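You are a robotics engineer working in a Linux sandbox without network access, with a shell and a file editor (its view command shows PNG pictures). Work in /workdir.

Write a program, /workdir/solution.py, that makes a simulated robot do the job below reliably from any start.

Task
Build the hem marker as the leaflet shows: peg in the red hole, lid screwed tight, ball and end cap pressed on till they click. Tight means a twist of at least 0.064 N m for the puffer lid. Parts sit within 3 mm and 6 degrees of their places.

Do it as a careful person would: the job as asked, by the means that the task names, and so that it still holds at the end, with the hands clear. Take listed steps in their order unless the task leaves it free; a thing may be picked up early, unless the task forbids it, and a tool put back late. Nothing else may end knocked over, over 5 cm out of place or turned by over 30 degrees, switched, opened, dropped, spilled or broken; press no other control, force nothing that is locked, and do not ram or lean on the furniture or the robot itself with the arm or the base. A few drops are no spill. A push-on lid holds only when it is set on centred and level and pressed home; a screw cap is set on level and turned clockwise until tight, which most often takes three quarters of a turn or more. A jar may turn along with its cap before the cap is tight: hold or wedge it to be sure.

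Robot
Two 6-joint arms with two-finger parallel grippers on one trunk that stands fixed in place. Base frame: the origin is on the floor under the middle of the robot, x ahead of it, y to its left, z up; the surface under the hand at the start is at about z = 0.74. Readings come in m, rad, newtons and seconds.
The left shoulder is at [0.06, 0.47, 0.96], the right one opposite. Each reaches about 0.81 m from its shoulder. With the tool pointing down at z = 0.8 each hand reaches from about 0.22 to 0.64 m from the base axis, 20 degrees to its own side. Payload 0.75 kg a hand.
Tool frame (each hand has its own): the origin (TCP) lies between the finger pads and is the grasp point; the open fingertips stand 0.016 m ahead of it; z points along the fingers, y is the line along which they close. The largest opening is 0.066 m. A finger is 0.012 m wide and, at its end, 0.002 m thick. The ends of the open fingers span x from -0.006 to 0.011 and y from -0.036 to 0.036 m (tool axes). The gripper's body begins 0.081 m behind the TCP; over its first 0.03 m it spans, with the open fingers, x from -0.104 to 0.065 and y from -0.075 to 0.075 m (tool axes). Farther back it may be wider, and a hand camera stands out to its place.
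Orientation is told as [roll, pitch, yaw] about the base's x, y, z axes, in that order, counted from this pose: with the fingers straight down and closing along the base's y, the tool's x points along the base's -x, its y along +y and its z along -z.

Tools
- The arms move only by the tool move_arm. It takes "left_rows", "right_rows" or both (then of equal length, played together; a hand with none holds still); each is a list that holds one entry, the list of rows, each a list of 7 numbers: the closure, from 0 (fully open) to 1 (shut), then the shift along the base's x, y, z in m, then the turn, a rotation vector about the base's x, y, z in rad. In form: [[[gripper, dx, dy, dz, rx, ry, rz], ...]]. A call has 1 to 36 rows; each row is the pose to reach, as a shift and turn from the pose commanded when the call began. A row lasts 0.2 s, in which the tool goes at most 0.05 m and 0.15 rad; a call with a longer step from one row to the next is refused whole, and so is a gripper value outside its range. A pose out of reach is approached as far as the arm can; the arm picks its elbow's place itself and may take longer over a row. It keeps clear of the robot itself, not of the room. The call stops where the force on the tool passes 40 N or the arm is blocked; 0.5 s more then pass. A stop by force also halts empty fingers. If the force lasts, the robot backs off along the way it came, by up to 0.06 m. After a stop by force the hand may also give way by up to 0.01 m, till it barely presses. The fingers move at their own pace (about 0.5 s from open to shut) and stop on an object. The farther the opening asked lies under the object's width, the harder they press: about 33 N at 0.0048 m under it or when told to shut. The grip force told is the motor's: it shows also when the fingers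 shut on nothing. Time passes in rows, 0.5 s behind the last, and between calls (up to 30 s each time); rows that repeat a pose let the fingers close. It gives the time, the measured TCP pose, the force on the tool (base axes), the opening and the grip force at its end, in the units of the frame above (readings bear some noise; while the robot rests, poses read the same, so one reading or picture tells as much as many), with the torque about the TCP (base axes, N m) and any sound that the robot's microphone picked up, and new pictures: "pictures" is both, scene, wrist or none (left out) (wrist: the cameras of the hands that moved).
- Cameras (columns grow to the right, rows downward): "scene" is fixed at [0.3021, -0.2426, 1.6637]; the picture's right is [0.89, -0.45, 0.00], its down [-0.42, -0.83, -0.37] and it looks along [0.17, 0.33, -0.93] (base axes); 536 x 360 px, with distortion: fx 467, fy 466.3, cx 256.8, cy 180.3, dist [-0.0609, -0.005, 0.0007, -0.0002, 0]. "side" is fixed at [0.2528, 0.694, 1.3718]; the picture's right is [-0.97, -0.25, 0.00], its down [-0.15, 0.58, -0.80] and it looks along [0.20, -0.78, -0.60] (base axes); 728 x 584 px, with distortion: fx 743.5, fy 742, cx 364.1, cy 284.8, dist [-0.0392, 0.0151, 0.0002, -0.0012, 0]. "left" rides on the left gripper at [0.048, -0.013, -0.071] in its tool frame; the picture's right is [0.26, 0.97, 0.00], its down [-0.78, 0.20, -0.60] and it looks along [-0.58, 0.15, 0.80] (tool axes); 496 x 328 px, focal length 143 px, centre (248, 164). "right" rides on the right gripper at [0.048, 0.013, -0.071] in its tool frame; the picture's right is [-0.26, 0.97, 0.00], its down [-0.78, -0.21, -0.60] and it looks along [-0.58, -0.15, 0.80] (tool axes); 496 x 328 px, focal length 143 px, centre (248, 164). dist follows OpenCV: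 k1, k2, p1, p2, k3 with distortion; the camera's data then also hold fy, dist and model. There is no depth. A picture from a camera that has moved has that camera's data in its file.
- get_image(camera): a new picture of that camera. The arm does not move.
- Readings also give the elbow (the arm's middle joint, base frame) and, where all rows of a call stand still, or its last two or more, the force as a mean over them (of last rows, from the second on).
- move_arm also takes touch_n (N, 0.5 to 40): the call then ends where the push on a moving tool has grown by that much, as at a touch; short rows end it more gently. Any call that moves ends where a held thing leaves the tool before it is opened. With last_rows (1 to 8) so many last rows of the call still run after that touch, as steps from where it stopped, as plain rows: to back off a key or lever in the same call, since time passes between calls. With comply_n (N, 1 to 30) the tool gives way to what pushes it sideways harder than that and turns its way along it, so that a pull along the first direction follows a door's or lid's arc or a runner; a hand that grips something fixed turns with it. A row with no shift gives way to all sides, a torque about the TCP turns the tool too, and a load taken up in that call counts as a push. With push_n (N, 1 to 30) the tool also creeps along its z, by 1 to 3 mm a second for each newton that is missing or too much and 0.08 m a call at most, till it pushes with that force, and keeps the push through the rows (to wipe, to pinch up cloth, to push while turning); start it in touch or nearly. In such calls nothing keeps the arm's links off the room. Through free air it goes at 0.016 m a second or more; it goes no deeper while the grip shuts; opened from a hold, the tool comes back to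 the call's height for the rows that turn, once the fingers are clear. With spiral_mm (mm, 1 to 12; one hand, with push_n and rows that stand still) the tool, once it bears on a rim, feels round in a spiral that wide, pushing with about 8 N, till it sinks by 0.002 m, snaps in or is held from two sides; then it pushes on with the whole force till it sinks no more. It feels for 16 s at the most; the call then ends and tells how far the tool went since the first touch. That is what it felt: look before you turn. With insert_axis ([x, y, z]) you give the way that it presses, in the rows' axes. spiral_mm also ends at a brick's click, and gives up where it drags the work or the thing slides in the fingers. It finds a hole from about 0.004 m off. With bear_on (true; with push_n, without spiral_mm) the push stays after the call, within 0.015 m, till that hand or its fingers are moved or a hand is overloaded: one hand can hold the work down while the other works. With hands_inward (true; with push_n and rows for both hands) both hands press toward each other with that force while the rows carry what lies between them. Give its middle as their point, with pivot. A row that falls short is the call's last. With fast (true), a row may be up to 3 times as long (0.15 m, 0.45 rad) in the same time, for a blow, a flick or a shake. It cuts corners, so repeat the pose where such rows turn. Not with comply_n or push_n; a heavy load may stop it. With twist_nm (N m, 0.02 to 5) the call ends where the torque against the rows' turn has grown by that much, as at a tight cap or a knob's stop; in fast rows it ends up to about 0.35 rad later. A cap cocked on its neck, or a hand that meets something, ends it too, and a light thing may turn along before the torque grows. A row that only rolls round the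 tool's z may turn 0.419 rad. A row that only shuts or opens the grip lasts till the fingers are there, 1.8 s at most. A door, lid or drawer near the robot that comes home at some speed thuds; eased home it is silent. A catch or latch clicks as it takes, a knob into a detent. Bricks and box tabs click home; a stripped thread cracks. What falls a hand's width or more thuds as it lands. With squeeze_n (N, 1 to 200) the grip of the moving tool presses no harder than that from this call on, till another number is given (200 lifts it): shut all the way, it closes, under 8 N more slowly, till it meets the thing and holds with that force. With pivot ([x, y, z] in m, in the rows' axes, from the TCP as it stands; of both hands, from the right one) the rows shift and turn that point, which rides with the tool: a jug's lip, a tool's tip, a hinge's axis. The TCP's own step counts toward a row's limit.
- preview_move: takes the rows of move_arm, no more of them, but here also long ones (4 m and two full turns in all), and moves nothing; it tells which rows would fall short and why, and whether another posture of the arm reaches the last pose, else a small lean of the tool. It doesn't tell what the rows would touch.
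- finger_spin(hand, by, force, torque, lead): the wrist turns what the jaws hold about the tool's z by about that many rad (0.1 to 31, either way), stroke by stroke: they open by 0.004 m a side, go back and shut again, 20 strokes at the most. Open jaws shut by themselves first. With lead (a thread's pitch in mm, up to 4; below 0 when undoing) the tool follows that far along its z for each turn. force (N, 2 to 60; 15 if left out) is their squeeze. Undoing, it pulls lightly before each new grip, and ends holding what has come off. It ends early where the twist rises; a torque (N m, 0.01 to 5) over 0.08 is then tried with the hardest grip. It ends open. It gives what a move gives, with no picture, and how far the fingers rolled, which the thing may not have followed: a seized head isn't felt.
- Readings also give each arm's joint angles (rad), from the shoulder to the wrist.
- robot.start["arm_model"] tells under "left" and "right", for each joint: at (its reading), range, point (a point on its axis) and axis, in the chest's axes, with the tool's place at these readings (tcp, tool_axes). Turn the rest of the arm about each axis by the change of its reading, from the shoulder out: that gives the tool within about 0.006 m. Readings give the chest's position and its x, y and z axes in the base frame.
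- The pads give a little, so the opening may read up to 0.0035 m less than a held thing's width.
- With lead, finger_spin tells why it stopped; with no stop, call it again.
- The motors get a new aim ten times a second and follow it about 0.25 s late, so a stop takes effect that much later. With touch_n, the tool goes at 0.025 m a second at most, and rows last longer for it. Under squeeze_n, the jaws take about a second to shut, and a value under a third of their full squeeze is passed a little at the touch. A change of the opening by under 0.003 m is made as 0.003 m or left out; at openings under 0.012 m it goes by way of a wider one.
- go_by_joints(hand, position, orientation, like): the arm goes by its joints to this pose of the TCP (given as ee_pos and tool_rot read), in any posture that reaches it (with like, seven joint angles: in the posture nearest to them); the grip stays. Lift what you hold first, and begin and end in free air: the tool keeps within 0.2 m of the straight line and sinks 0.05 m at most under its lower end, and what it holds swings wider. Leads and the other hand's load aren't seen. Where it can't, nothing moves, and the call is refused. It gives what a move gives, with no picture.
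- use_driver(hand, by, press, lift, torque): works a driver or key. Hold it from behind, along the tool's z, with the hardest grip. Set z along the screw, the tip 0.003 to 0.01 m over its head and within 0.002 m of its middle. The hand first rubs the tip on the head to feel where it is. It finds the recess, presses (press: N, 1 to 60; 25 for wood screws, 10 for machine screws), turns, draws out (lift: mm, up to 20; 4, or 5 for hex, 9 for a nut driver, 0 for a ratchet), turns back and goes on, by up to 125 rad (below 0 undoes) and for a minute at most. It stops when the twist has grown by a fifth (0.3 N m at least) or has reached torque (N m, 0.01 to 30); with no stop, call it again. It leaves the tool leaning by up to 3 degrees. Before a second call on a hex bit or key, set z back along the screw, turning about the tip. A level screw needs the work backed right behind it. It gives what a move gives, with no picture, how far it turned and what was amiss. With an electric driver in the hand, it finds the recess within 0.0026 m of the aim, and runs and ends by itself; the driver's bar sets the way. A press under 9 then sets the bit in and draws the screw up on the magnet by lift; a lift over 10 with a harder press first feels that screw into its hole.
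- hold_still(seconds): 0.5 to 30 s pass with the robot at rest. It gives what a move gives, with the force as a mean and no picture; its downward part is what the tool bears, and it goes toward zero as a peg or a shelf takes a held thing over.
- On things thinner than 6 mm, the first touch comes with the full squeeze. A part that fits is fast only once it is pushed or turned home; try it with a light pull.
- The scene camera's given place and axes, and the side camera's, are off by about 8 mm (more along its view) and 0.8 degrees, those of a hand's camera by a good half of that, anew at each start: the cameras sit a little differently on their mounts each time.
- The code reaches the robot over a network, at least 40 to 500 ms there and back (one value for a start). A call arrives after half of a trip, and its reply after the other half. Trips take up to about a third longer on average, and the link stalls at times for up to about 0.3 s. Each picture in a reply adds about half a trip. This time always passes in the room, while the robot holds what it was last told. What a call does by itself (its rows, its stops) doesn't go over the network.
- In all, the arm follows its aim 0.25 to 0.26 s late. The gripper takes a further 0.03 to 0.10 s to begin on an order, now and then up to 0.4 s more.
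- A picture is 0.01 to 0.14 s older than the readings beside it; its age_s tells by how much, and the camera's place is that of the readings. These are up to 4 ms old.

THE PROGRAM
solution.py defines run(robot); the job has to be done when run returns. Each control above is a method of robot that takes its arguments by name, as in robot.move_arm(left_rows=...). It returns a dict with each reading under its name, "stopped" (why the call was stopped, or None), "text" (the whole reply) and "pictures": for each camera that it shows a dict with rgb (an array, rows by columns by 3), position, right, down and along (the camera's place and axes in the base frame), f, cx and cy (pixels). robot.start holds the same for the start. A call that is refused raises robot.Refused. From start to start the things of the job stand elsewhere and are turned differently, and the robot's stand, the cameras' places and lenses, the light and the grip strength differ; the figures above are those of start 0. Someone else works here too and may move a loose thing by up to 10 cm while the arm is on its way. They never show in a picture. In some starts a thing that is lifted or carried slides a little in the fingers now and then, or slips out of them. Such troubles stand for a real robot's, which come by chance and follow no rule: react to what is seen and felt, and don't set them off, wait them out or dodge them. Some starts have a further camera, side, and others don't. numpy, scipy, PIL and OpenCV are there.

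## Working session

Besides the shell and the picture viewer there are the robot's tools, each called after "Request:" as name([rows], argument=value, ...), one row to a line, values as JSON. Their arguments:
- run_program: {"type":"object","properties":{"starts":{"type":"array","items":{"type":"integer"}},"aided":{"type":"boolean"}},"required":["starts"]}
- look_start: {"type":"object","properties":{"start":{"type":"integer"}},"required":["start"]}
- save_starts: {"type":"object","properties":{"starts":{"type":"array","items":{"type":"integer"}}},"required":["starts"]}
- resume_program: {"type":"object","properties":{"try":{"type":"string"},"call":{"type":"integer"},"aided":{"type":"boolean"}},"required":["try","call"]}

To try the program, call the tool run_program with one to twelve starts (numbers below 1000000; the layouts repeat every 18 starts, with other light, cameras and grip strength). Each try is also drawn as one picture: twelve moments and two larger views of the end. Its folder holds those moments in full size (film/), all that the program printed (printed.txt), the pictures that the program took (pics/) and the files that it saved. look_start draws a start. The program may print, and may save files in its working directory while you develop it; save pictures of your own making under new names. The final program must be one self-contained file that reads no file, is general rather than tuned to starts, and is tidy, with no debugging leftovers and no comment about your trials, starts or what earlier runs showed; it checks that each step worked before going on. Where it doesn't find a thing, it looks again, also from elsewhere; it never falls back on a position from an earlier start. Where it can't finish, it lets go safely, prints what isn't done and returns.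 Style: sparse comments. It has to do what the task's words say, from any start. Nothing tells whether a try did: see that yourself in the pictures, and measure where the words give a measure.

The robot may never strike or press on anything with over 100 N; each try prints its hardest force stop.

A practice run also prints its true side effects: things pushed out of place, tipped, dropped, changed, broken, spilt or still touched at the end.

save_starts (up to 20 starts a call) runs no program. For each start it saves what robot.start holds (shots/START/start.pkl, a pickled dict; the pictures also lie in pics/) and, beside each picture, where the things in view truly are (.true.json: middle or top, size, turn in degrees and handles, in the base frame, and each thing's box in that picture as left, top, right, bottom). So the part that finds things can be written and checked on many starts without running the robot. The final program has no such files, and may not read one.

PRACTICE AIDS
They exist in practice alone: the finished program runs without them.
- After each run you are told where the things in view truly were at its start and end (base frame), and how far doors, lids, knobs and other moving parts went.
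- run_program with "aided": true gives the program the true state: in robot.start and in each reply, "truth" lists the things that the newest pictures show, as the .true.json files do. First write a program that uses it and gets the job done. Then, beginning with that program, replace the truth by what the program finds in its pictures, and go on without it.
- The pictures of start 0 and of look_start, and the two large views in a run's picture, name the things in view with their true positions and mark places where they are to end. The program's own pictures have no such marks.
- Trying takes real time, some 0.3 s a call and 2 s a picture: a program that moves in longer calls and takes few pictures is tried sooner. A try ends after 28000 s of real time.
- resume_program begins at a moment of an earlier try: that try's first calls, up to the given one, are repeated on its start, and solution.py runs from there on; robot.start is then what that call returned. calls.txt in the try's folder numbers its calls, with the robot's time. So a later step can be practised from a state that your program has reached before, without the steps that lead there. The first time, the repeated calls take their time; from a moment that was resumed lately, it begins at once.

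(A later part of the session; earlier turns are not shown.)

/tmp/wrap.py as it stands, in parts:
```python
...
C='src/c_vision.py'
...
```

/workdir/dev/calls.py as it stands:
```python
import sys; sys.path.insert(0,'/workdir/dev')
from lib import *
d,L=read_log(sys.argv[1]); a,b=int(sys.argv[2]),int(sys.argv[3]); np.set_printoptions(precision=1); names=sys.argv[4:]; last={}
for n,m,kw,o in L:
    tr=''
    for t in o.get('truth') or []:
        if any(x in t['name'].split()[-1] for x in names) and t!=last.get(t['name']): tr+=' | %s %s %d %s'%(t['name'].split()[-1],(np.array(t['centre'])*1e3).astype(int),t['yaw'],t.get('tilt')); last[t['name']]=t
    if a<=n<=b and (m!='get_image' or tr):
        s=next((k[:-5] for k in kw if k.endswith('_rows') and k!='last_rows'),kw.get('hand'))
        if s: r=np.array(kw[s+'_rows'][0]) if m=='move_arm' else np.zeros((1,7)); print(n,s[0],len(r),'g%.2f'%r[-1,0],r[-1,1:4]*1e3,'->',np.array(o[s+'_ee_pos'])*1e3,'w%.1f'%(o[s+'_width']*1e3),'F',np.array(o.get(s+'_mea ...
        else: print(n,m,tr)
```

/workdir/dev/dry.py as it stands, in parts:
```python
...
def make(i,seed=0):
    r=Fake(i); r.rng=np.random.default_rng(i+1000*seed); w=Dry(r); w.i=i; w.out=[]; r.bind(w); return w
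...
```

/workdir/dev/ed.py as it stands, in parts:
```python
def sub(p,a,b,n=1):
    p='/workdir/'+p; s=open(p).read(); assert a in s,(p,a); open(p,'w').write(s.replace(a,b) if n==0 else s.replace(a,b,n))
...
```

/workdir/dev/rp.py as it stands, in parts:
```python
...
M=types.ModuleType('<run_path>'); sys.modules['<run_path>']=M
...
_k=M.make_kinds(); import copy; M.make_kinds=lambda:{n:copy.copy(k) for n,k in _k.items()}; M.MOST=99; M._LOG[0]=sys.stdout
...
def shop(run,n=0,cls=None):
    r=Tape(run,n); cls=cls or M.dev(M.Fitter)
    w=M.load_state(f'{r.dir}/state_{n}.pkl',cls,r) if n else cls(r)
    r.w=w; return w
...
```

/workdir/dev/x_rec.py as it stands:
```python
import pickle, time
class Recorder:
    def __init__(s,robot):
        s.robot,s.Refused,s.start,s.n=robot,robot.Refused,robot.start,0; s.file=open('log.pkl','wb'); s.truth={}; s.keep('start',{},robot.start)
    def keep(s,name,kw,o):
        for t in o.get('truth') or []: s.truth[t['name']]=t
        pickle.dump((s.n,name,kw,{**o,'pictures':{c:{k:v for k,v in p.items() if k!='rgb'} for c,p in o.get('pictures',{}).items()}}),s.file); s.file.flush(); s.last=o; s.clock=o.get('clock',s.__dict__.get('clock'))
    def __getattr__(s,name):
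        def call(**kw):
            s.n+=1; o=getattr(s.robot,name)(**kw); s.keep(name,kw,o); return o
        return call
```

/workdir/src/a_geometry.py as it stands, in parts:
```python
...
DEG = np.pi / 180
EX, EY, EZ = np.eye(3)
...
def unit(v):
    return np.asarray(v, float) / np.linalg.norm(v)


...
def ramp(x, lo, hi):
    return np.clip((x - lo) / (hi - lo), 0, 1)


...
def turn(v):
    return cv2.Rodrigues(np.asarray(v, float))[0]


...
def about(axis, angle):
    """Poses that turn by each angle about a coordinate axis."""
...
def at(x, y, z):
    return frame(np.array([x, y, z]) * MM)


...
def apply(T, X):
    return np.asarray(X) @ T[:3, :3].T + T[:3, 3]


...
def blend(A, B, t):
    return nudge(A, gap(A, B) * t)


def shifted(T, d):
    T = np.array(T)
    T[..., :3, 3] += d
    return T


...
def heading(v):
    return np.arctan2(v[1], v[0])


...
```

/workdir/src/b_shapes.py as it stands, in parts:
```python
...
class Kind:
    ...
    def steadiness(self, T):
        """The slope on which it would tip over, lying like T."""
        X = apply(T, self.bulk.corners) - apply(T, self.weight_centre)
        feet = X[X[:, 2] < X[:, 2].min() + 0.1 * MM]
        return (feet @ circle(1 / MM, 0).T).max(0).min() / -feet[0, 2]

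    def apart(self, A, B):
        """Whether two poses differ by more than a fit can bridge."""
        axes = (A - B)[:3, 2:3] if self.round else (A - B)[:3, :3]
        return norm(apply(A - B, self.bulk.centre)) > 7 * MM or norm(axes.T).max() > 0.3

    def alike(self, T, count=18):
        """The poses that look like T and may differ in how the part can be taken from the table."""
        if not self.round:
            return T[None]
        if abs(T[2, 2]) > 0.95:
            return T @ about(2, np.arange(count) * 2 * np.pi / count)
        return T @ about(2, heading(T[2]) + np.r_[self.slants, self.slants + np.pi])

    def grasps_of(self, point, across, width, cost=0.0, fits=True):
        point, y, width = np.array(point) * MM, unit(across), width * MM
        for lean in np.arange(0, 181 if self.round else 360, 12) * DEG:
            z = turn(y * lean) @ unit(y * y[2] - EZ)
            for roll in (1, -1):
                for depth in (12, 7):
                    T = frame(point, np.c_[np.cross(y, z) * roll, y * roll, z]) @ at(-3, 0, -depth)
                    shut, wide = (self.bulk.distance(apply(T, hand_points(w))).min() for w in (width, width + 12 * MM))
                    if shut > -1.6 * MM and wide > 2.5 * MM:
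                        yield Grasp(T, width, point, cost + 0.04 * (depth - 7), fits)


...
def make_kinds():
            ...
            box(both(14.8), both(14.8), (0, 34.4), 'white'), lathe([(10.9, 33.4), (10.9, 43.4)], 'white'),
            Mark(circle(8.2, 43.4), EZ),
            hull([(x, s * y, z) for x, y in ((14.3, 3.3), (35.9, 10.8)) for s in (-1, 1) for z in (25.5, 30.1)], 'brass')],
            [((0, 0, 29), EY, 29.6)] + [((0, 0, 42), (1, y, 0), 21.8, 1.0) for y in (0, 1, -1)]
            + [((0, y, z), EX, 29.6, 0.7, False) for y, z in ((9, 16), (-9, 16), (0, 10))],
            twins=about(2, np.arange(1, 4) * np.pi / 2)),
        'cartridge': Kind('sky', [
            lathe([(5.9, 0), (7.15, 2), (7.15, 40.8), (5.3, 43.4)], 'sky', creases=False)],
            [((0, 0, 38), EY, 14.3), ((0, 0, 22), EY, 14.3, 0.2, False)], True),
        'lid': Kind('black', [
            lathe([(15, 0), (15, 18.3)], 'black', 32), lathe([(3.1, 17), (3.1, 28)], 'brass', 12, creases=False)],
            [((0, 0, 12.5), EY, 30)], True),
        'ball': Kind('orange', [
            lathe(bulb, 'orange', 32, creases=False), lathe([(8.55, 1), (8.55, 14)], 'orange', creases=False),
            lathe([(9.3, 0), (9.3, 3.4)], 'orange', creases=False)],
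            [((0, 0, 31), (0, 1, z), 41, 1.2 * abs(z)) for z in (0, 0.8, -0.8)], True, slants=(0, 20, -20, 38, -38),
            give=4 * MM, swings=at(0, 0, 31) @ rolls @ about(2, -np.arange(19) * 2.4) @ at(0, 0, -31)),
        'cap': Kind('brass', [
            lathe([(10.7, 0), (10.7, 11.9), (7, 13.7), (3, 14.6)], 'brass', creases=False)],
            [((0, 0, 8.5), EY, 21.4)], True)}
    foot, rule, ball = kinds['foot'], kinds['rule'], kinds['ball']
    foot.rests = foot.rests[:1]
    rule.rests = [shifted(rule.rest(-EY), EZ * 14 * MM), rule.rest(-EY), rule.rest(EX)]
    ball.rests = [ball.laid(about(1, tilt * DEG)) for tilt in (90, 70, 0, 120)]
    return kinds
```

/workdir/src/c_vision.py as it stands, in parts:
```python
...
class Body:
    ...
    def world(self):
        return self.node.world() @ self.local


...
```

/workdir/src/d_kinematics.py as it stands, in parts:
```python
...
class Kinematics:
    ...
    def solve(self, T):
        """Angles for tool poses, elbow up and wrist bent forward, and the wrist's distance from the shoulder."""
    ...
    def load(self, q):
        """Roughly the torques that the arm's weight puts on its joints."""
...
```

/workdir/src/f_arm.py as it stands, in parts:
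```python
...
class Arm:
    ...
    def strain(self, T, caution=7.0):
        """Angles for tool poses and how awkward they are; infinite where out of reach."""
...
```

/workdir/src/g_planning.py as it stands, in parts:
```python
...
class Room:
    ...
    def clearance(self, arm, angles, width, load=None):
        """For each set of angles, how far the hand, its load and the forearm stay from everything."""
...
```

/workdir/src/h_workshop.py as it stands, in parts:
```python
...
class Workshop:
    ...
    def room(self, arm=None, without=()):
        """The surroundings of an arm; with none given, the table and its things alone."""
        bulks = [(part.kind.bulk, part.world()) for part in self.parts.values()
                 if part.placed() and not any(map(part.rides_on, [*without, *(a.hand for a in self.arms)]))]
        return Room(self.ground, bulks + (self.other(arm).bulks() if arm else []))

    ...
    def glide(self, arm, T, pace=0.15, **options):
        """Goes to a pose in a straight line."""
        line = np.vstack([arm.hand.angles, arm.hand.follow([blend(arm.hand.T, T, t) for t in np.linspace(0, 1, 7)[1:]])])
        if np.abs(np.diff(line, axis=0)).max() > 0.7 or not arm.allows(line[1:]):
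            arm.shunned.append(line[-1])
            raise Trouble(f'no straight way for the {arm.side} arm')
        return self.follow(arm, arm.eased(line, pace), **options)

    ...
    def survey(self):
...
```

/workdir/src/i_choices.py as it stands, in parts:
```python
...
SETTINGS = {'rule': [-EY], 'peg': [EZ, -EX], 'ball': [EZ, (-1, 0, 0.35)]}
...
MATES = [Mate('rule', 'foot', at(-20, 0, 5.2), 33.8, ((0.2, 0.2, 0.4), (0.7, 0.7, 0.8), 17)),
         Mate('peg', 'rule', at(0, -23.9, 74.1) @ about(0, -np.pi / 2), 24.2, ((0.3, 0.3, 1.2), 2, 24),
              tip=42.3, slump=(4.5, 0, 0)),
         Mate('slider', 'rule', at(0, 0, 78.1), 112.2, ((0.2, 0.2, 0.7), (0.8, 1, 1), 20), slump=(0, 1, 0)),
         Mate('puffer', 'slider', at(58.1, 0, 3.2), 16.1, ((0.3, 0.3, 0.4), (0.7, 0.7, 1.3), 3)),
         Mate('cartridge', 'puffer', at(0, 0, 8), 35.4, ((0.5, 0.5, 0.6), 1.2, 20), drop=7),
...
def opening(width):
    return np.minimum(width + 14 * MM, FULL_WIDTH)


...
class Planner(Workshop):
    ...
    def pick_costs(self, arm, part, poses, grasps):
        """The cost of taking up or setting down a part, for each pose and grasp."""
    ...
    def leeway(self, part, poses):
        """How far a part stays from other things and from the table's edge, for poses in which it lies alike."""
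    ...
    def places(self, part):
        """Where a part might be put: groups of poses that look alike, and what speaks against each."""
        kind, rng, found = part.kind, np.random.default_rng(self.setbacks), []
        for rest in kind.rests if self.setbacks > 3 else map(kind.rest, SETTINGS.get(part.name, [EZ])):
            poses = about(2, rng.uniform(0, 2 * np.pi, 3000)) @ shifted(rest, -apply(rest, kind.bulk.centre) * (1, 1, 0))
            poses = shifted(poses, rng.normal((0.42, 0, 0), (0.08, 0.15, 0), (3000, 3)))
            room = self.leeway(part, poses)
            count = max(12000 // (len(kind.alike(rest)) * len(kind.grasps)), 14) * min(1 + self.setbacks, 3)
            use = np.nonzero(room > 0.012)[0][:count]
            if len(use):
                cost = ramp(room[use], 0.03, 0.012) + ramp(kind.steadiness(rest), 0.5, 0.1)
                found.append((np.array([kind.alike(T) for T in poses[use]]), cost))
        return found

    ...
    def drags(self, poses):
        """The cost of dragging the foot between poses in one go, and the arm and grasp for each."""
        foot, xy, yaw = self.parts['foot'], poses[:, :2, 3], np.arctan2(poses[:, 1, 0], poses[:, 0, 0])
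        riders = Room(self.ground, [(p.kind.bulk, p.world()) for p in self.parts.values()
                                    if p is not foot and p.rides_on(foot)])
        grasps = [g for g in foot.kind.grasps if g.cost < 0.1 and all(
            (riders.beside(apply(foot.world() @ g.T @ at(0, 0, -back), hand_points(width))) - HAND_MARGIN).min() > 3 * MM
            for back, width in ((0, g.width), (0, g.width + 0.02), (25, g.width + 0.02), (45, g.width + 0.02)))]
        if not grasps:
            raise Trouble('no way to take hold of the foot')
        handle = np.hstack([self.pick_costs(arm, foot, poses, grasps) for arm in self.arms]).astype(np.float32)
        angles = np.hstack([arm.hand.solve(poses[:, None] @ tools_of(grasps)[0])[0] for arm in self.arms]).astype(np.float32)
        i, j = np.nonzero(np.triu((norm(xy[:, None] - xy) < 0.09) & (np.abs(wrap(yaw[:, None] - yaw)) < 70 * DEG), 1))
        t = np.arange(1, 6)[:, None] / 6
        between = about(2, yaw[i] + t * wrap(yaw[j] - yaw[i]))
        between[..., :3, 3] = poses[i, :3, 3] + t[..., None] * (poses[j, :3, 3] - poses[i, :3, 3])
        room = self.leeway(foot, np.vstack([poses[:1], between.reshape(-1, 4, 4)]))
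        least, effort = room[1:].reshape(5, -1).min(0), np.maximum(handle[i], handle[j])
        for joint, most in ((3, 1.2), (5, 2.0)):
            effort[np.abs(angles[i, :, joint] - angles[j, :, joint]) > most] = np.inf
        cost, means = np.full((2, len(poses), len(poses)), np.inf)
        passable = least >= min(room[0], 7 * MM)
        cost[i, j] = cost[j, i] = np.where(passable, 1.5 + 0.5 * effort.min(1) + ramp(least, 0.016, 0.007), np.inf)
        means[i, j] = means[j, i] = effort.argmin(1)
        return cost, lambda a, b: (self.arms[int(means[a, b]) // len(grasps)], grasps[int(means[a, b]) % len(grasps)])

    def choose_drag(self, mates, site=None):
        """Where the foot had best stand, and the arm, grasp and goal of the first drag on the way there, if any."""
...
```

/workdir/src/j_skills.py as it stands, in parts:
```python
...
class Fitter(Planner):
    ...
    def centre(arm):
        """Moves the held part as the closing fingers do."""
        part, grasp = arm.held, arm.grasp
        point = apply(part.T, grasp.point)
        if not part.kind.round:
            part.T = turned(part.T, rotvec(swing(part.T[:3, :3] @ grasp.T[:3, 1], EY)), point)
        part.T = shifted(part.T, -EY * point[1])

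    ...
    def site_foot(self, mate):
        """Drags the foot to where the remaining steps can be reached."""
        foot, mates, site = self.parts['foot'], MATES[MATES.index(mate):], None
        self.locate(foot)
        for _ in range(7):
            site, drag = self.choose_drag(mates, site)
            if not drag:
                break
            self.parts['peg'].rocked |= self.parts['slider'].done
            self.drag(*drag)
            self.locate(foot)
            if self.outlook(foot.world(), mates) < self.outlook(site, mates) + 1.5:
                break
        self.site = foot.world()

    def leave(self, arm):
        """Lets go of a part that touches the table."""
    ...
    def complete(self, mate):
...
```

View /workdir/runs/028_start81/look_080_scene.png

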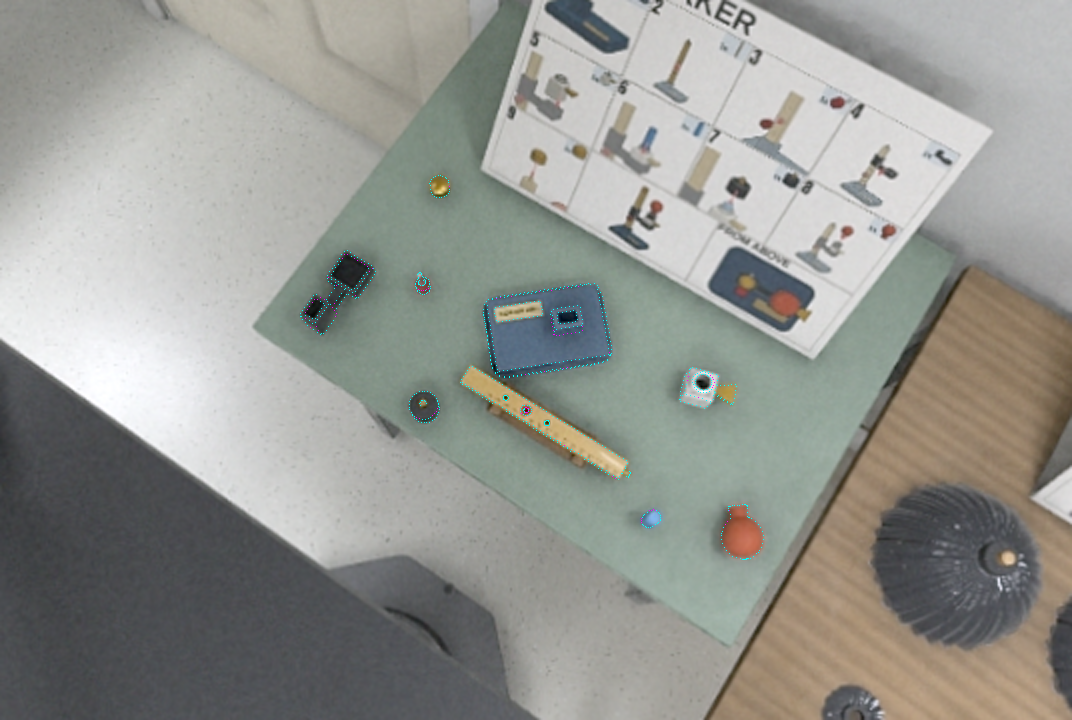

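```bash
cd /workdir/dev; cat > t9.py <<'E'
from rp import *
w=shop('028_start81',76)
foot=w.parts['foot']; fs=lambda T:'%d,%d,%d'%(T[0,3]*1e3,T[1,3]*1e3,heading(T[:,0])/DEG)
print(fs(foot.world()),'leeway',w.leeway(foot,foot.world()[None]),w.setbacks,[len(a.shunned) for a in w.arms], w.site is None)
od=w.drags
def drags(poses):
    c,m=od(poses); print('poses',len(poses),'edges from 0',np.isfinite(c[0]).sum(),'all',np.isfinite(c).sum()); w.P=poses; w.C=c
    return c,m
w.drags=drags
oo=w.outlook
def outlook(site,mates):
    r=oo(site,mates); print('  outlook',fs(site),'%.1f'%r); return r
w.outlook=outlook
t=time.time()
site,drag=w.choose_drag(MATES); print(fs(site),drag and fs(drag[2]),time.time()-t)
g=[g for g in foot.kind.grasps if g.cost<0.1]
for a in w.arms: print(a.side,np.sort(w.pick_costs(a,foot,foot.world()[None],g)[0])[:8])
E
python3 t9.py
```

```text
508,14,132 leeway [0.] 4 [2, 0] True
poses 429 edges from 0 0 all 18064
  outlook 508,14,132 81.8
508,14,132 None 2.745940923690796
left [inf inf inf inf inf inf inf inf]
right [inf inf inf inf inf inf inf inf]
```

```bash
cd /workdir/dev; cat > t9.py <<'E'
from rp import *
w=shop('028_start81',76)
foot=w.parts['foot']; fs=lambda T:'%d,%d,%d'%(T[0,3]*1e3,T[1,3]*1e3,heading(T[:,0])/DEG)
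np.set_printoptions(precision=2)
print(foot.world())
for a in w.arms:
  print(a.side,a.kinematics.limits, a.hand.fault[:6])
  for g in foot.kind.grasps:
    if g.cost>=0.1: continue
    G=foot.world()@g.T; ways=np.stack([G, G @ at(0, 0, -45), G @ at(0, 0, -20), shifted(G, EZ * 0.03)])
    q,c=a.strain(ways); r=a.hand.solve(ways)[1]
    if r[0]<0.6: print(a.side,'w%d'%(g.width*1e3),G[:3,2],'q',q[0],'reach',r[[0,1,3]],'c',c,'room',w.room(without=[foot]).clearance(a,q,opening(g.width))*1e3)
E
python3 t9.py
```

```text
[[-0.68 -0.74 -0.    0.51]
 [ 0.74 -0.68 -0.    0.01]
 [-0.   -0.    1.    0.74]
 [ 0.    0.    0.    1.  ]]
left [[-3.05 -3.19 -0.16 -3.05 -1.83 -3.06]
 [ 3.05 -0.15  2.91  3.05  2.2   3.05]] [-0.02 -0.    0.    0.08  0.02 -0.01]
left w22 [ 0.5  -0.55 -0.67] q [-0.78 -0.48  1.2  -1.09  0.04 -2.02] reach [0.5  0.46 0.5 ] c [inf inf inf inf] room [15.67 33.56 22.7  40.  ]
left w22 [ 0.5  -0.55 -0.67] q [-0.78 -0.48  1.17 -0.72  0.05  0.75] reach [0.5  0.47 0.5 ] c [inf inf inf inf] room [ 8.56 40.   15.54 40.  ]
left w22 [ 0.59 -0.64 -0.5 ] q [-0.77 -0.45  1.3  -3.01  0.33 -0.1 ] reach [0.48 0.44 0.48] c [inf inf inf inf] room [-13.02   9.47  -3.03  16.98]
left w22 [ 0.59 -0.64 -0.5 ] q [-0.77 -0.46  1.29 -3.01  0.31  3.04] reach [0.48 0.44 0.48] c [inf inf inf inf] room [ 3.79 28.5   4.45 14.33]
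left w22 [ 0.64 -0.7  -0.31] q [-0.77 -0.38  1.34 -3.06  0.65 -0.05] reach [0.47 0.43 0.47] c [inf inf inf inf] room [-45.92 -32.02 -39.74 -15.92]
left w22 [ 0.64 -0.7  -0.31] q [-0.77 -0.4   1.34 -3.06  0.63  3.09] reach [0.47 0.43 0.47] c [inf inf inf inf] room [-13.21   0.69  -7.04   1.8 ]
right [[-3.05 -3.19 -0.16 -3.06 -1.83 -3.05]
 [ 3.05 -0.15  2.91  3.05  2.2   3.06]] [ 0.02 -0.    0.   -0.09 -0.02  0.08]
right w30 [ 0.73  0.67 -0.1 ] q [ 0.8  -0.28  1.29 -3.06  0.91  3.11] reach [0.48 0.44 0.47] c [5.62 7.24 6.37 5.09] room [-31.15 -26.46 -29.06  -5.5 ]
right w30 [ 0.7   0.64 -0.31] q [ 0.8  -0.38  1.31 -3.05  0.62  3.09] reach [0.48 0.44 0.47] c [2.44 4.44 3.44 1.23] room [-13.12  -9.3  -13.4   -6.2 ]
right w30 [ 0.7   0.64 -0.31] q [ 0.8  -0.37  1.31 -3.05  0.63 -0.05] reach [0.48 0.43 0.47] c [0.75 0.77 0.76 0.74] room [-45.9  -32.   -39.72 -15.9 ]
right w30 [ 0.64  0.59 -0.5 ] q [ 0.8  -0.44  1.26 -2.98  0.3   3.02] reach [0.49 0.45 0.48] c [1.84 1.47 1.65 2.07] room [-12.6    1.42 -12.    10.69]
right w30 [ 0.64  0.59 -0.5 ] q [ 0.8  -0.44  1.27 -2.99  0.32 -0.11] reach [0.49 0.44 0.48] c [1.56 1.17 1.36 1.81] room [-13.6   -7.44 -10.4  -10.4 ]
right w30 [ 0.55  0.5  -0.67] q [ 0.79 -0.46  1.14 -0.65  0.06  0.69] reach [0.51 0.47 0.51] c [inf inf inf inf] room [ 1.85 40.   12.   40.  ]
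right w30 [ 0.55  0.5  -0.67] q [ 0.79 -0.46  1.16 -0.92  0.05 -2.18] reach [0.51 0.47 0.5 ] c [inf inf inf inf] room [-10.1   18.49   1.5   40.  ]
```

```bash
cd /workdir/dev; cat > t9.py <<'E'
from rp import *
w=shop('028_start81',76)
foot=w.parts['foot']; fs=lambda T:'%d,%d,%d'%(T[0,3]*1e3,T[1,3]*1e3,heading(T[:,0])/DEG)
np.set_printoptions(precision=2)
print(len(foot.kind.grasps))
for wd in (0.03,0.022):
  for c in (0,0.2): print(wd,c,[(round(np.arctan2(g.T[0,2]+g.T[1,2],-g.T[2,2])/DEG)) for g in foot.kind.grasps if abs(g.cost-c)<0.05 and abs(g.width-wd)<1e-4])
for a in w.arms:
  c=w.pick_costs(a,foot,foot.world()[None],foot.kind.grasps)[0]
  for k in np.argsort(c)[:5]: g=foot.kind.grasps[k]; print(a.side,c[k].round(2),g.width,g.cost,(foot.world()@g.T)[:3,2])
E
python3 t9.py
```

```text
86
0.03 0 [0, 0, 48, 48, 60, 60, 72, 72, 84, -84, -72, -72, -60, -60, -48, -48]
0.03 0.2 [0, 0, 12, 12, 24, 24, 36, 36, 48, 48, 60, 60, 72, 72, 84, -84, -72, -72, -60, -60, -48, -48, -36, -36, -24, -24, -12, -12]
0.022 0 [0, 0, -48, -48, -60, -60, -72, -72, 84, 72, 72, 60, 60, 48, 48]
0.022 0.2 [0, 0, -12, -12, -24, -24, -36, -36, -48, -48, -60, -60, -72, -72, 84, 72, 72, 60, 60, 48, 48, 36, 36, 24, 24, 12, 12]
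left 1.11 0.022 0.2 [ 0.4  -0.43 -0.81]
left 2.03 0.022 0.2 [ 0.28 -0.3  -0.91]
left inf 0.03 0.2 [ 0.  0. -1.]
left inf 0.03 0.0 [ 0.  0. -1.]
left inf 0.03 0.2 [-0.15 -0.14 -0.98]
right 0.98 0.03 0.2 [ 0.43  0.4  -0.81]
right 2.49 0.03 0.2 [ 0.3   0.27 -0.91]
right inf 0.03 0.2 [ 0.  0. -1.]
right inf 0.03 0.0 [ 0.  0. -1.]
right inf 0.03 0.2 [-0.15 -0.14 -0.98]
```

```bash
cd /workdir/dev; cat > t9.py <<'E'
from rp import *
w=shop('028_start81',51)
foot=w.parts['foot']; fs=lambda T:'%d,%d,%d'%(T[0,3]*1e3,T[1,3]*1e3,heading(T[:,0])/DEG)
np.set_printoptions(precision=2)
print(w.arms[0].shunned); w.arms[0].shunned=[]; w.setbacks=1
site,drag=w.choose_drag(MATES); print(fs(site),fs(drag[2]))
a,g,T=drag; G0=foot.world()@g.T; G1=T@g.T; print(a.side,G0[:3,2],G1[:3,2])
P=np.array([blend(G0,G1,t) for t in np.linspace(0,1,7)])
print(np.c_[a.strain(P)[0],a.hand.solve(P)[1],a.strain(P)[1]])
print(a.kinematics.limits+a.hand.fault[:6])
E
python3 t9.py; grep -n "def follow" -A16 ../src/e_belief.py; grep -n "def solve" -A16 ../src/e_belief.py; python3 calls.py 028_start81 45 52
```

```text
[array([-0.93, -0.32,  0.84,  1.01,  0.89, -1.7 ])]
518,14,-167 518,14,-167
left [ 0.49 -0.56 -0.67] [ 0.73  0.16 -0.67]
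[[-0.77 -0.27  0.73 -0.18  0.28  0.22  0.57  3.54]
 [-0.81 -0.31  0.81  0.45  0.26 -0.53  0.56  3.07]
 [-0.85 -0.32  0.84  0.85  0.36 -1.06  0.55  2.06]
 [-0.89 -0.32  0.83  0.98  0.52 -1.32  0.55  1.39]
 [-0.92 -0.3   0.78  0.99  0.68 -1.46  0.56  1.49]
 [-0.95 -0.25  0.7   0.97  0.86 -1.55  0.57  2.18]
 [-0.97 -0.19  0.57  0.93  1.04 -1.61  0.58  6.85]]
[[-3.07 -3.19 -0.16 -2.98 -1.82 -3.06]
 [ 3.03 -0.15  2.91  3.13  2.21  3.05]]
144:    def follow(self, poses):
145-        return np.unwrap(np.vstack([self.angles, self.solve(np.array(poses))[0]]), axis=0)[1:]
146-
147-    def reading(self, angles):
148-        q = angles - self.fault[:6]
149-        return q - self.fault[6:12] * self.kinematics.load(q)
150-
151-
152-class Belief:
153-    """All uncertain poses with their joint covariance, corrected by pictures."""
154-
155-    def __init__(self):
156-        self.nodes, self.cover = [], np.zeros((0, 0))
157-
158-    def enrol(self, node):
159-        self.nodes.append(node)
160-        self.cover = np.pad(self.cover, (0, node.size))
141:    def solve(self, T):
142-        return self.kinematics.solve(inv(self.seat) @ T @ inv(self.wobble))
143-
144-    def follow(self, poses):
145-        return np.unwrap(np.vstack([self.angles, self.solve(np.array(poses))[0]]), axis=0)[1:]
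146-
147-    def reading(self, angles):
148-        q = angles - self.fault[:6]
149-        return q - self.fault[6:12] * self.kinematics.load(q)
150-
151-
152-class Belief:
153-    """All uncertain poses with their joint covariance, corrected by pictures."""
154-
155-    def __init__(self):
156-        self.nodes, self.cover = [], np.zeros((0, 0))
157-
46 l 10 g0.45 [  9.1  -9.6 -11.4] -> [572.9 -27.2 778.3] w36.4 F [-7.  6.  2.]  
47 l 4 g1.00 [0. 0. 0.] -> [572.7 -27.8 778.4] w22.4 F [-5.  5.  3.]  
48 l 2 g1.00 [3.2 0.9 8.6] -> [572.7 -27.7 778.6] w22.4 F [-0. -1. -2.]  
49 l 4 g0.45 [0. 0. 0.] -> [572.6 -28.  778.9] w36.4 F [-1.  0. -0.]  
50 l 11 g0.45 [-18.5  26.7  33.9] -> [551.9  -4.7 807.4] w36.4 F [ 6. -6. -3.]  
52 l 1 g0.00 [0. 0. 0.] -> [551.5  -4.3 807.1] w36.4 F [-2.  0. -1.]  
```

```bash
cd /workdir/dev; cat rests.py; cat ed.py; cat ../src/e_belief.py | sed -n 1,150p
```

```text
"""for each part and rest: is there a plan from a few spots?"""
import sys; sys.path.insert(0,'/workdir/dev')
from dry import *
res={}
for a in sys.argv[1:]:
    w=make(int(a)); w.survey(); rng=np.random.default_rng(1)
    for mate in MATES:
        if w.site is None: w.site_foot(mate)
        part=w.parts[mate.name]; T0=part.T
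        for k,rest in enumerate(part.kind.rests):
            for _ in range(2):
                for _ in range(200):
                    P=shifted(about(2,rng.uniform(0,7))@shifted(rest,-apply(rest,part.kind.bulk.centre)*(1,1,0)),part.centre()*(1,1,0)*0+apply(T0,part.kind.bulk.centre)*(1,1,0)+rng.normal(size=3)*(0.03,0.03,0))
                    if w.leeway(part,P[None])[0]>0.008: break
                part.T=P; c=w.choose_pick(mate)[0]
                res.setdefault((mate.name,k,str(rest[2,:3].round(1)),'%.2f'%part.kind.steadiness(rest)),[]).append('%.0f'%c)
        part.T=T0; w.complete(mate)
for k,v in res.items(): print(*k,*v)
def sub(p,a,b,n=1):
    p='/workdir/'+p; s=open(p).read(); assert a in s,(p,a); open(p,'w').write(s.replace(a,b) if n==0 else s.replace(a,b,n))
def cut(p,a,b,new):
    p='/workdir/'+p; s=open(p).read(); i=s.index(a); j=s.index(b,i) if b else len(s); open(p,'w').write(s[:i]+new+s[j:])


# ---------------------------------------------------------------- belief

class Node:
    """An uncertain pose, told in its parent's frame."""
    size = 6

    def __init__(self, belief, T, parent=None):
        self.belief, self.T, self.parent = belief, T, parent
        self.slot = belief.enrol(self)

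    def move(self, step):
        self.T = nudge(self.T, step)

    def slope(self):
        return np.eye(6)

    def world(self):
        return self.parent.world() @ self.T if self.parent else self.T

    def rides_on(self, other):
        return self is other or bool(self.parent and self.parent.rides_on(other))

    def twist(self, point):
        """How a point of it shifts and turns in the base's axes with each unknown."""
        G = self.parent.twist(point) if self.parent else np.zeros((6, len(self.belief.cover)))
        G[:, self.slot] = lever(self.world(), point) @ self.slope()
        return G

    def play(self, shift, twist, axes=np.eye(3), pivot=None):
        """The ways it may move, given as spreads along and about some axes."""
        T = self.world()
        spread = np.r_[np.broadcast_to(shift, 3) * MM, np.broadcast_to(twist, 3) * DEG]
        return np.linalg.solve(lever(T, T[:3, 3] if pivot is None else pivot), np.kron(np.eye(2), axes) * spread)

    def loosen(self, play, afresh=False):
        if afresh:
            self.belief.cover[self.slot] = self.belief.cover[:, self.slot] = 0
        self.belief.cover[self.slot, self.slot] += play @ play.T

    def fade(self, keep):
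        scale = np.ones(len(self.belief.cover))
        scale[self.slot] = keep
        self.belief.cover *= np.outer(scale, scale)

    def attach(self, parent):
        T, F = self.world(), np.eye(len(self.belief.cover))
        G = self.twist(T[:3, 3]) - (parent.twist(T[:3, 3]) if parent else 0)
        F[self.slot] = np.linalg.solve(lever(T, T[:3, 3]), G)
        self.belief.cover = F @ self.belief.cover @ F.T
        self.parent = parent
        self.put(T)

    def put(self, T):
        self.T = inv(self.parent.world()) @ T if self.parent else T


def lever(T, point):
    """Takes a twist in the frame T to the shift and turn at a point, in the base's axes."""
    L = np.zeros((6, 6))
    L[:3, :3] = L[3:, 3:] = T[:3, :3]
    L[:3, 3:] = skew(T[:3, 3] - point) @ T[:3, :3]
    return L


class Camera(Node):
    def __init__(self, belief, T, shift, twist, parent=None):
        super().__init__(belief, T, parent)
        self.gain = np.ones(3, np.float32)
        self.loosen(self.play(shift, twist, self.world()[:3, :3]))


class Part(Node):
    def __init__(self, belief, name, kind):
        super().__init__(belief, np.eye(4))
        self.name, self.kind, self.lying, self.proof = name, kind, kind.rests[0], 0.0
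        self.known = self.sure = self.clicked = self.done = self.rocked = False
        self.seat, self.regrasps, self.twists = None, 0, []

    def placed(self):
        return self.known and (not isinstance(self.parent, Part) or self.parent.placed())

    def centre(self):
        return apply(self.world(), self.kind.bulk.centre)

    def loosen(self, play, afresh=False):
        super().loosen(play * np.r_[np.ones(5), not self.kind.round][:, None], afresh)

    def rattle(self, keep):
        """Lets a fitted part move within its play."""
        T, shift, twist, height = self.seat
        self.fade(keep)
        self.T = blend(T, self.T, keep)
        play = self.play(shift, twist, self.world()[:3, :3], apply(self.world(), EZ * height * MM))
        self.loosen(play * np.sqrt(1 - keep ** 2))

    def sliding(self, shift, twist):
        return self.play((shift, shift, 0.1), (0.1, 0.1, twist), pivot=self.centre())


class Hand(Node):
    """Where a tool truly is: the motors' readings corrected for joint offsets, flex, the arm's seat and a wobble."""
    size = 24
    SPREAD = np.r_[20, 20, 25, 55, 35, 35, 0, 4, 5, 15, 15, 15, 5, 5, 5, 9, 9, 9] * 1e-3
    WOBBLE = np.r_[[0.35 * MM] * 3, [0.12 * DEG] * 3]

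    def __init__(self, belief, kinematics, q):
        super().__init__(belief, np.eye(4))
        self.kinematics, self.fault, self.q, self.load = kinematics, np.zeros(24), q, kinematics.load(q)
        self.loosen(np.diag(np.r_[self.SPREAD, self.WOBBLE]))
        self.move(0)

    def move(self, step):
        self.fault = self.fault + step
        self.seat = shifted(turned(np.eye(4), self.fault[15:18], self.kinematics.shoulder), self.fault[12:15])
        self.wobble = nudge(np.eye(4), self.fault[18:])
        self.angles = self.q + self.fault[:6] + self.fault[6:12] * self.load
        self.T = self.tool(self.angles)

    def slope(self):
        J = self.kinematics.jacobian(self.angles)
        seat = lever(frame(self.kinematics.shoulder), self.T[:3, 3])
        return np.c_[np.kron(np.eye(2), self.T[:3, :3].T) @ np.c_[J, J * self.load, seat], np.eye(6)]

    def arrive(self, q, shaken=0.0):
        """Takes new readings. The farther it went, the less is left of the old wobble."""
        keep = np.exp(-norm(q - self.q) / 0.2 - 0.03)
        fade = np.r_[np.ones(18), [keep] * 6]
        self.fade(fade)
        self.loosen(np.diag(np.r_[np.zeros(18), self.WOBBLE * np.sqrt(1 - keep ** 2 + shaken ** 2)]))
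        self.q, self.load = q, self.kinematics.load(q)
        self.move(self.fault * (fade - 1))

    def links(self, angles):
        return self.seat @ self.kinematics.links(angles)

    def tool(self, angles):
        return self.links(angles)[..., 6, :, :] @ self.wobble

    def solve(self, T):
        return self.kinematics.solve(inv(self.seat) @ T @ inv(self.wobble))

    def follow(self, poses):
        return np.unwrap(np.vstack([self.angles, self.solve(np.array(poses))[0]]), axis=0)[1:]

    def reading(self, angles):
        q = angles - self.fault[:6]
        return q - self.fault[6:12] * self.kinematics.load(q)
```

```bash
cd /workdir; grep -l "slipped" runs/*/dev.txt runs/*/printed.txt | sort -u; for f in $(grep -l "slipped" runs/*/dev.txt); do echo "== $f"; grep -B2 -A6 "slipped" $f | cut -c1-170 | grep -v STATE; done | head -120
```

```text
runs/023_start24/dev.txt
runs/023_start24/printed.txt
runs/024_start38/dev.txt
runs/024_start38/printed.txt
runs/024_start39/dev.txt
runs/024_start39/printed.txt
runs/024_start50/dev.txt
runs/024_start50/printed.txt
runs/027_start77/printed.txt
runs/027_start82/printed.txt
runs/028_start77/dev.txt
runs/028_start77/printed.txt
runs/028_start90/dev.txt
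runs/028_start90/printed.txt
== runs/023_start24/dev.txt
56 look l foo 0.91/257 rul 0.94/262 puf 0.84/130 car 0.98/43 lid 0.99/62
59 REPLY the held thing left the tool []
59 TROUBLE the rule slipped out of the fingers rul [349  46 760] y178 t90
60 anchor [-0.6  0.9  0.2] None
62 look s foo 0.94/324 rul 0.40/165 peg 0.96/26 sli 0.79/161 puf 0.85/97 lid 0.99/38 bal 0.92/42 cap 0.80/18
62 TROUBLE no way to take the rule rul [349  46 760] y178 t90
63 look s foo 0.93/324 rul 0.36/165 peg 0.95/26 sli 0.76/161 puf 0.85/97 lid 0.99/38 bal 0.95/42 cap 0.72/18
== runs/024_start38/dev.txt
493 look r foo 0.90/41 rul 0.97/50 sli 0.98/20 cap 0.96/46
496 REPLY the held thing left the tool []
496 TROUBLE the cap slipped out of the fingers cap [ 501 -145  748] y79 t0
497 anchor [ 0.4 -0.9 -0.8] None
499 look s foo 0.96/160 rul 0.92/33 sli 0.92/60 puf 0.92/26 lid 0.84/18 bal 1.00/25
499 PICK cap right z [ 0.1  0.  -1. ] at [ 515.5 -148.3  750.7] t 1378 cpu 97
502 look r foo 0.94/329 rul 0.93/42 cap 0.58/36
504 look r foo 0.91/242 cap 0.52/44
== runs/024_start39/dev.txt
89 FIT peg right tool z [ 0.4  0.9 -0.2]
90 REPLY the held thing left the tool []
90 TROUBLE the peg slipped out of the fingers peg [445 170 749] y-76 t87
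91 anchor [ 0.2 -0.2 -0.5] None
94 look s foo 0.94/250 rul 0.92/84 peg 0.94/29 sli 0.85/135 puf 0.92/91 car 0.97/15 lid 0.99/37 bal 0.94/38 cap 1.00/16
94 PICK peg left z [ 0.1  0.  -1. ] at [402.7 207.7 747.8] t 256 cpu 35
97 look l foo 0.94/196 peg 0.90/77 sli 0.93/290 puf 0.81/342 car 1.00/57
99 look l foo 1.00/44 peg 0.82/92 sli 0.97/335 puf 0.83/300 car 1.00/76
== runs/024_start50/dev.txt
553    lean r F [ 1. -2. 32.] bal [ 468 -131  910] y-10 t151
554 REPLY the held thing left the tool []
554 TROUBLE the ball slipped out of the fingers bal [ 431 -157  872] y-77 t89
557 anchor [-0.3 -0.  -0.3] None
560 look s foo 0.86/222 rul 0.90/47 peg 0.95/19 sli 0.76/102 puf 0.94/39 lid 1.00/44 bal 0.99/37 cap 0.82/18
560 PICK ball right z [ 0.3  0.1 -0.9] at [401.3 -79.3 749.2] t 1423 cpu 130
562 look r foo 0.95/340 rul 1.00/19 peg 0.88/35 sli 0.96/113 puf 0.80/146 lid 0.97/34 bal 0.97/86 cap 0.98/16
564 look r foo 0.96/362 rul 0.98/20 peg 0.98/36 sli 0.83/121 bal 0.88/93 cap 1.00/17
== runs/028_start77/dev.txt
531 look l foo 0.96/411 rul 0.87/23 cap 1.00/43
534 REPLY the held thing left the tool []
534 TROUBLE the cap slipped out of the fingers cap [522  58 748] y-137 t0
535 anchor [0.  0.6 0.1] None
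537 look s foo 0.89/198 rul 0.96/26 peg 1.00/16 sli 0.64/84 puf 0.97/23 bal 0.94/30
539 look l foo 0.78/32 cap 0.80/48
539 CLOSEUP cap m0.80/48 [-0.2 -1.2 -0.  -1.1 -0.8 -0.1] cap [522  58 748] y-137 t0
539 PICK cap left z [ 0.2 -0.7 -0.7] at [521.8  59.1 740. ] t 1479 cpu 109
== runs/028_start90/dev.txt
248 FIT peg left tool z [ 1.  -0.1 -0.3]
250 REPLY the held thing left the tool ['heard: thud']
250 TROUBLE the peg slipped out of the fingers peg [669 197 747] y-9 t97
251 anchor [-0.1 -0.1 -0.3] None
254 look s foo 0.87/241 rul 0.84/67 peg 0.89/26 sli 0.88/128 puf 0.80/90 car 0.83/15 lid 0.94/34 bal 0.89/37
256 look l foo 0.94/548 peg 0.84/91 sli 0.93/119 cap 0.80/53
256 CLOSEUP peg m0.84/91 [-0.1  0.1  0.6  1.7  0.3  0. ] peg [670 195 748] y-5 t90
256 TROUBLE no way to take the peg peg [670 195 748] y-5 t90
```

```bash
cd /workdir/dev; python3 - <<'E'
from ed import *
sub('src/i_choices.py',"""        grasps = [g for g in foot.kind.grasps if g.cost < 0.1 and all(""","""        grasps = [g for g in foot.kind.grasps if g.T[2, 2] < -0.45 and all(""")
sub('src/h_workshop.py',"np.linspace(0, 1, 7)[1:]])])\n        if np.abs(np.diff(line, axis=0)).max() > 0.7 or","np.linspace(0, 1, 13)[1:]])])\n        if np.abs(np.diff(line, axis=0)).max() > 0.6 or")
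sub('src/j_skills.py',"""            if self.outlook(foot.world(), mates) < self.outlook(site, mates) + 1.5:
                break
""","""            if self.outlook(foot.world(), mates) < self.outlook(site, mates) + 1.5:
                break
            if not foot.kind.apart(site, foot.world()):
                site = None
""")
E
cat > reachmap.py <<'E'
"""share of dropped poses that can be picked, by part and rest"""
import sys; sys.path.insert(0,'/workdir/dev')
from dry import *
res={}; pts=[]
for a in sys.argv[1:]:
    w=make(int(a)); w.survey(); rng=np.random.default_rng(1)
    for mate in MATES:
        if w.site is None: w.site_foot(mate)
        part=w.parts[mate.name]; T0=part.T; c0=part.centre(); c1=apply(w.parts[mate.host].world()@mate.home,np.zeros(3))
        for k,rest in enumerate(part.kind.rests):
            if mate.name=='rule' and k==0: continue
            n=300; t=rng.uniform(0,1,(n,1)); xy=(c0*t+c1*(1-t)+rng.normal(size=(n,3))*0.06)*(1,1,0)
            P=shifted(about(2,rng.uniform(0,7,n))@shifted(rest,-apply(rest,part.kind.bulk.centre)*(1,1,0)),xy)
            P=P[w.leeway(part,P)>0.0][:25]
            for T in P:
                c=min(w.pick_costs(arm,part,part.kind.alike(T),part.kind.grasps).min() for arm in w.arms)
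                res.setdefault((mate.name,k,str(rest[2,:3].round(1)),'%.2f'%part.kind.steadiness(rest)),[]).append(c); pts.append((mate.name,k,T,c,w.leeway(part,T[None])[0]))
        part.T=T0; w.complete(mate)
    print(a,' '.join(w.out),flush=True)
for k,v in res.items(): v=np.array(v); print(*k,len(v),'finite %.2f'%np.isfinite(v).mean(),'<6 %.2f'%(v<6).mean())
pickle.dump(pts,open('/tmp/pts.pkl','wb'))
E
time python3 reachmap.py 9 0 3 6
```

```text
9 foot 524,16,117 foo:L36 >509,88,178 foo:L48 >518,47,-173 rul:L30 put rul:L18 (0.6) peg:L48 put peg:L6 (1.3) sli:L48 (1.0) pokeL0 puf:R48 (1.6) car:R48 (1.3) lid:L24 (0.2) turnL3.0/74 bal:R14 (0.7) cap:L48 (0.5)
0 foot 580,6,52 foo:R36 >549,-35,1 foo:R36 >559,-34,-53 foo:R36 >533,-49,-95 rul:R42 (1.3) peg:L48 put peg:L18 (0.7) sli:L0 put sli:L60 (2.5) pokeR0 puf:R0 put puf:R36 (0.4) car:R24 (1.2) lid:R36 (0.3) turnR3.1/74 bal:R46 (0.5) cap:L48 (1.6)
3 foot 522,-13,-94 rul:R30 (2.0) peg:R48 put peg:R18 (0.9) sli:L60 (0.8) pokeR1 puf:L24 put puf:R48 (0.4) car:R36 (1.1) lid:R36 (0.3) turnR3.5/74 bal:R54 (0.4) cap:L48 (0.7)
6 foot 509,20,-89 foo:L36 >447,13,-90 rul:R30 (1.0) peg:L48 put peg:L6 (0.7) sli:L48 (0.4) pokeL0 puf:R36 (0.3) car:L48 (1.8) lid:R24 (0.2) turnR2.7/90 bal:R21 put bal:R14 (0.6) cap:L36 (0.2)
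rule 1 [ 0. -1.  0.] 3.84 32 finite 0.91 <6 0.75
rule 2 [1. 0. 0.] 1.84 52 finite 0.81 <6 0.75
peg 0 [0. 0. 1.] 0.74 100 finite 0.97 <6 0.95
peg 1 [-1.  0.  0.] 0.16 100 finite 0.86 <6 0.83
slider 0 [0. 0. 1.] 1.20 100 finite 0.99 <6 0.99
slider 1 [1. 0. 0.] 0.26 100 finite 0.93 <6 0.93
slider 2 [0.2 1.  0. ] 0.64 100 finite 0.93 <6 0.91
slider 3 [ 0.2 -1.   0. ] 0.64 100 finite 0.96 <6 0.94
slider 4 [-1.  0.  0.] 0.17 100 finite 0.96 <6 0.96
slider 5 [-0.3  0.  -0.9] 0.65 100 finite 0.96 <6 0.95
puffer 0 [0. 0. 1.] 0.79 100 finite 0.97 <6 0.97
puffer 1 [-0.8  0.   0.6] 0.36 100 finite 0.91 <6 0.89
puffer 2 [1. 0. 0.] 1.04 100 finite 0.83 <6 0.81
puffer 3 [0. 1. 0.] 1.06 100 finite 0.92 <6 0.88
puffer 4 [ 0. -1.  0.] 1.06 100 finite 0.86 <6 0.85
puffer 5 [-0. -0. -1.] 0.42 100 finite 0.95 <6 0.94
cartridge 0 [0. 0. 1.] 0.28 100 finite 0.97 <6 0.94
cartridge 1 [-1.  0.  0.] 0.48 100 finite 0.71 <6 0.67
cartridge 2 [-0. -0. -1.] 0.25 100 finite 0.99 <6 0.99
lid 0 [0. 0. 1.] 1.59 100 finite 1.00 <6 1.00
lid 1 [-1.  0.  0.] 0.18 100 finite 0.93 <6 0.90
lid 2 [-0.6  0.  -0.8] 0.13 100 finite 0.93 <6 0.90
lid 3 [-0. -0. -1.] 0.17 100 finite 1.00 <6 0.99
ball 0 [-1.  0.  0.] -0.01 100 finite 0.99 <6 0.98
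ball 1 [-0.9  0.   0.3] 0.05 100 finite 0.96 <6 0.95
ball 2 [-0.  0.  1.] 0.33 100 finite 1.00 <6 1.00
ball 3 [-0.9  0.  -0.5] -0.06 100 finite 0.96 <6 0.96
cap 0 [0. 0. 1.] 1.48 100 finite 0.93 <6 0.92
cap 1 [-1.  0.  0.] 0.19 100 finite 0.63 <6 0.61
cap 2 [-0. -0. -1.] 0.41 100 finite 0.91 <6 0.81
real	5m20.588s
user	5m16.580s
sys	0m2.199s
```

```bash
cd /workdir/dev; python3 - <<'E'
import pickle,numpy as np
pts=pickle.load(open('/tmp/pts.pkl','rb'))
L=np.array([p[4] for p in pts]); C=np.array([p[3] for p in pts]); X=np.array([p[2][0,3] for p in pts])
for lo,hi in((0,.004),(.004,.008),(.008,.016),(.016,.03),(.03,1)):
    print('leeway',lo,[ '%d:%.2f'%(((L>lo)&(L<=hi)&(X>a)&(X<=b)).sum(),np.isinf(C[(L>lo)&(L<=hi)&(X>a)&(X<=b)]).mean()) for a,b in((0,.45),(.45,.52),(.52,.58),(.58,1))])
for p in pts:
    if np.isinf(p[3]) and p[4]>0.016 and p[0] in('cap','cartridge','peg'): print(p[0],p[1],(p[2][:2,3]*1e3).round(),'axis',round(np.degrees(np.arctan2(p[2][1,2],p[2][0,2]))),end=' | ')
E
```

```text
leeway 0 ['144:0.06', '116:0.07', '59:0.17', '37:0.65']
leeway 0.004 ['107:0.03', '111:0.11', '71:0.18', '43:0.49']
leeway 0.008 ['205:0.00', '180:0.03', '128:0.18', '63:0.30']
leeway 0.016 ['222:0.00', '237:0.04', '150:0.10', '74:0.32']
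leeway 0.03 ['330:0.00', '327:0.01', '202:0.06', '67:0.15']
cartridge 1 [473. -34.] axis -31 | cartridge 1 [508. -53.] axis -28 | cap 1 [714. 236.] axis -60 | cap 1 [554. 141.] axis 54 | cap 1 [570. 130.] axis 2 | peg 1 [609.  17.] axis 33 | cartridge 0 [619. -47.] axis 0 | cartridge 0 [651. -68.] axis 0 | cartridge 1 [ 579. -152.] axis -34 | cartridge 1 [ 562. -138.] axis -63 | cartridge 2 [611. -23.] axis 22 | cap 0 [631. -20.] axis 0 | cap 0 [613. -25.] axis 0 | cap 0 [607. -83.] axis 0 | cap 1 [611.  36.] axis -13 | cap 1 [631.  38.] axis 19 | cap 1 [563.  87.] axis -135 | cap 1 [644.  81.] axis 39 | cap 1 [648.  29.] axis -103 | cap 1 [611. 131.] axis -143 | cap 1 [608.  -7.] axis 14 | cap 1 [638.  79.] axis 2 | cap 1 [560.  64.] axis 54 | cap 1 [643. -33.] axis 67 | cap 1 [609. -54.] axis 34 | cap 2 [609. -80.] axis 41 | cap 2 [630. -57.] axis 48 | cap 2 [627.   3.] axis 46 | cap 2 [799. 247.] axis -52 | cap 1 [505.  83.] axis 54 | peg 1 [523.  76.] axis 33 | cartridge 1 [488. -81.] axis 39 | cartridge 1 [510. 105.] axis -27 | cap 1 [516.  66.] axis -13 | cap 1 [537.  71.] axis 19 | cap 1 [518.  50.] axis 14 | cap 1 [520.   6.] axis 34 | cap 1 [549.  30.] axis -136 | cap 2 [540.  -4.] axis 48 | 
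```

```bash
cd /workdir/dev; python3 - <<'E'
from ed import *
sub('src/b_shapes.py',"z = turn(y * lean) @ unit(y * y[2] - EZ)","z = turn(y * lean) @ unit(y * y[2] - EZ - 1e-6 * EX)")
sub('src/b_shapes.py',"[((0, 0, 38), EY, 14.3), ((0, 0, 22), EY, 14.3, 0.2, False)], True),","[((0, 0, 38), EY, 14.3), ((0, 0, 22), EY, 14.3, 0.2, False), ((0, 0, 21.7), EZ, 43.4, 1.0, False)], True),")
sub('src/b_shapes.py',"[((0, 0, 8.5), EY, 21.4)], True)}","[((0, 0, 8.5), EY, 21.4), ((0, 0, 7.3), EZ, 14.6, 2.0, False)], True)}")
sub('src/i_choices.py',"""        for rest in kind.rests if self.setbacks > 3 else map(kind.rest, SETTINGS.get(part.name, [EZ])):
""","""        usual = [kind.rest(up) for up in SETTINGS.get(part.name, [EZ])]
        for rest in kind.rests if self.setbacks else usual:
""")
sub('src/i_choices.py',"""                cost = ramp(room[use], 0.03, 0.012) + ramp(kind.steadiness(rest), 0.5, 0.1)
""","""                cost = ramp(room[use], 0.03, 0.012) + ramp(kind.steadiness(rest), 0.5, 0.1)
                cost += 2 * all(rest is not one for one in usual)
""")
E
python3 - <<'E'
import sys; sys.path.insert(0,'/workdir/dev')
from rp import *
for n,k in M._k.items() if hasattr(M,'_k') else M.make_kinds().items(): print(n,len(k.grasps),len(k.rests))
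E
cat x_rec.py; cat build.py
```

```text
leaflet 0 5
foot 86 1
rest 0 4
rule 378 3
peg 128 2
slider 295 6
puffer 338 6
cartridge 192 3
lid 64 4
ball 192 4
cap 128 3
import pickle, time
class Recorder:
    def __init__(s,robot):
        s.robot,s.Refused,s.start,s.n=robot,robot.Refused,robot.start,0; s.file=open('log.pkl','wb'); s.truth={}; s.keep('start',{},robot.start)
    def keep(s,name,kw,o):
        for t in o.get('truth') or []: s.truth[t['name']]=t
        pickle.dump((s.n,name,kw,{**o,'pictures':{c:{k:v for k,v in p.items() if k!='rgb'} for c,p in o.get('pictures',{}).items()}}),s.file); s.file.flush(); s.last=o; s.clock=o.get('clock',s.__dict__.get('clock'))
    def __getattr__(s,name):
        def call(**kw):
            s.n+=1; o=getattr(s.robot,name)(**kw); s.keep(name,kw,o); return o
        return call
import glob,sys,os
mods=sys.argv[1] if len(sys.argv)>1 else None
src=''.join(open(f).read() for f in sorted(glob.glob('/workdir/src/*.py')) if not mods or mods=='all' or os.path.basename(f)[0] in mods)
for extra in sys.argv[2:]: src+='\n\n'+open(extra).read()
open('/workdir/solution.py','w').write(src); print(src.count('\n'),'lines')
```

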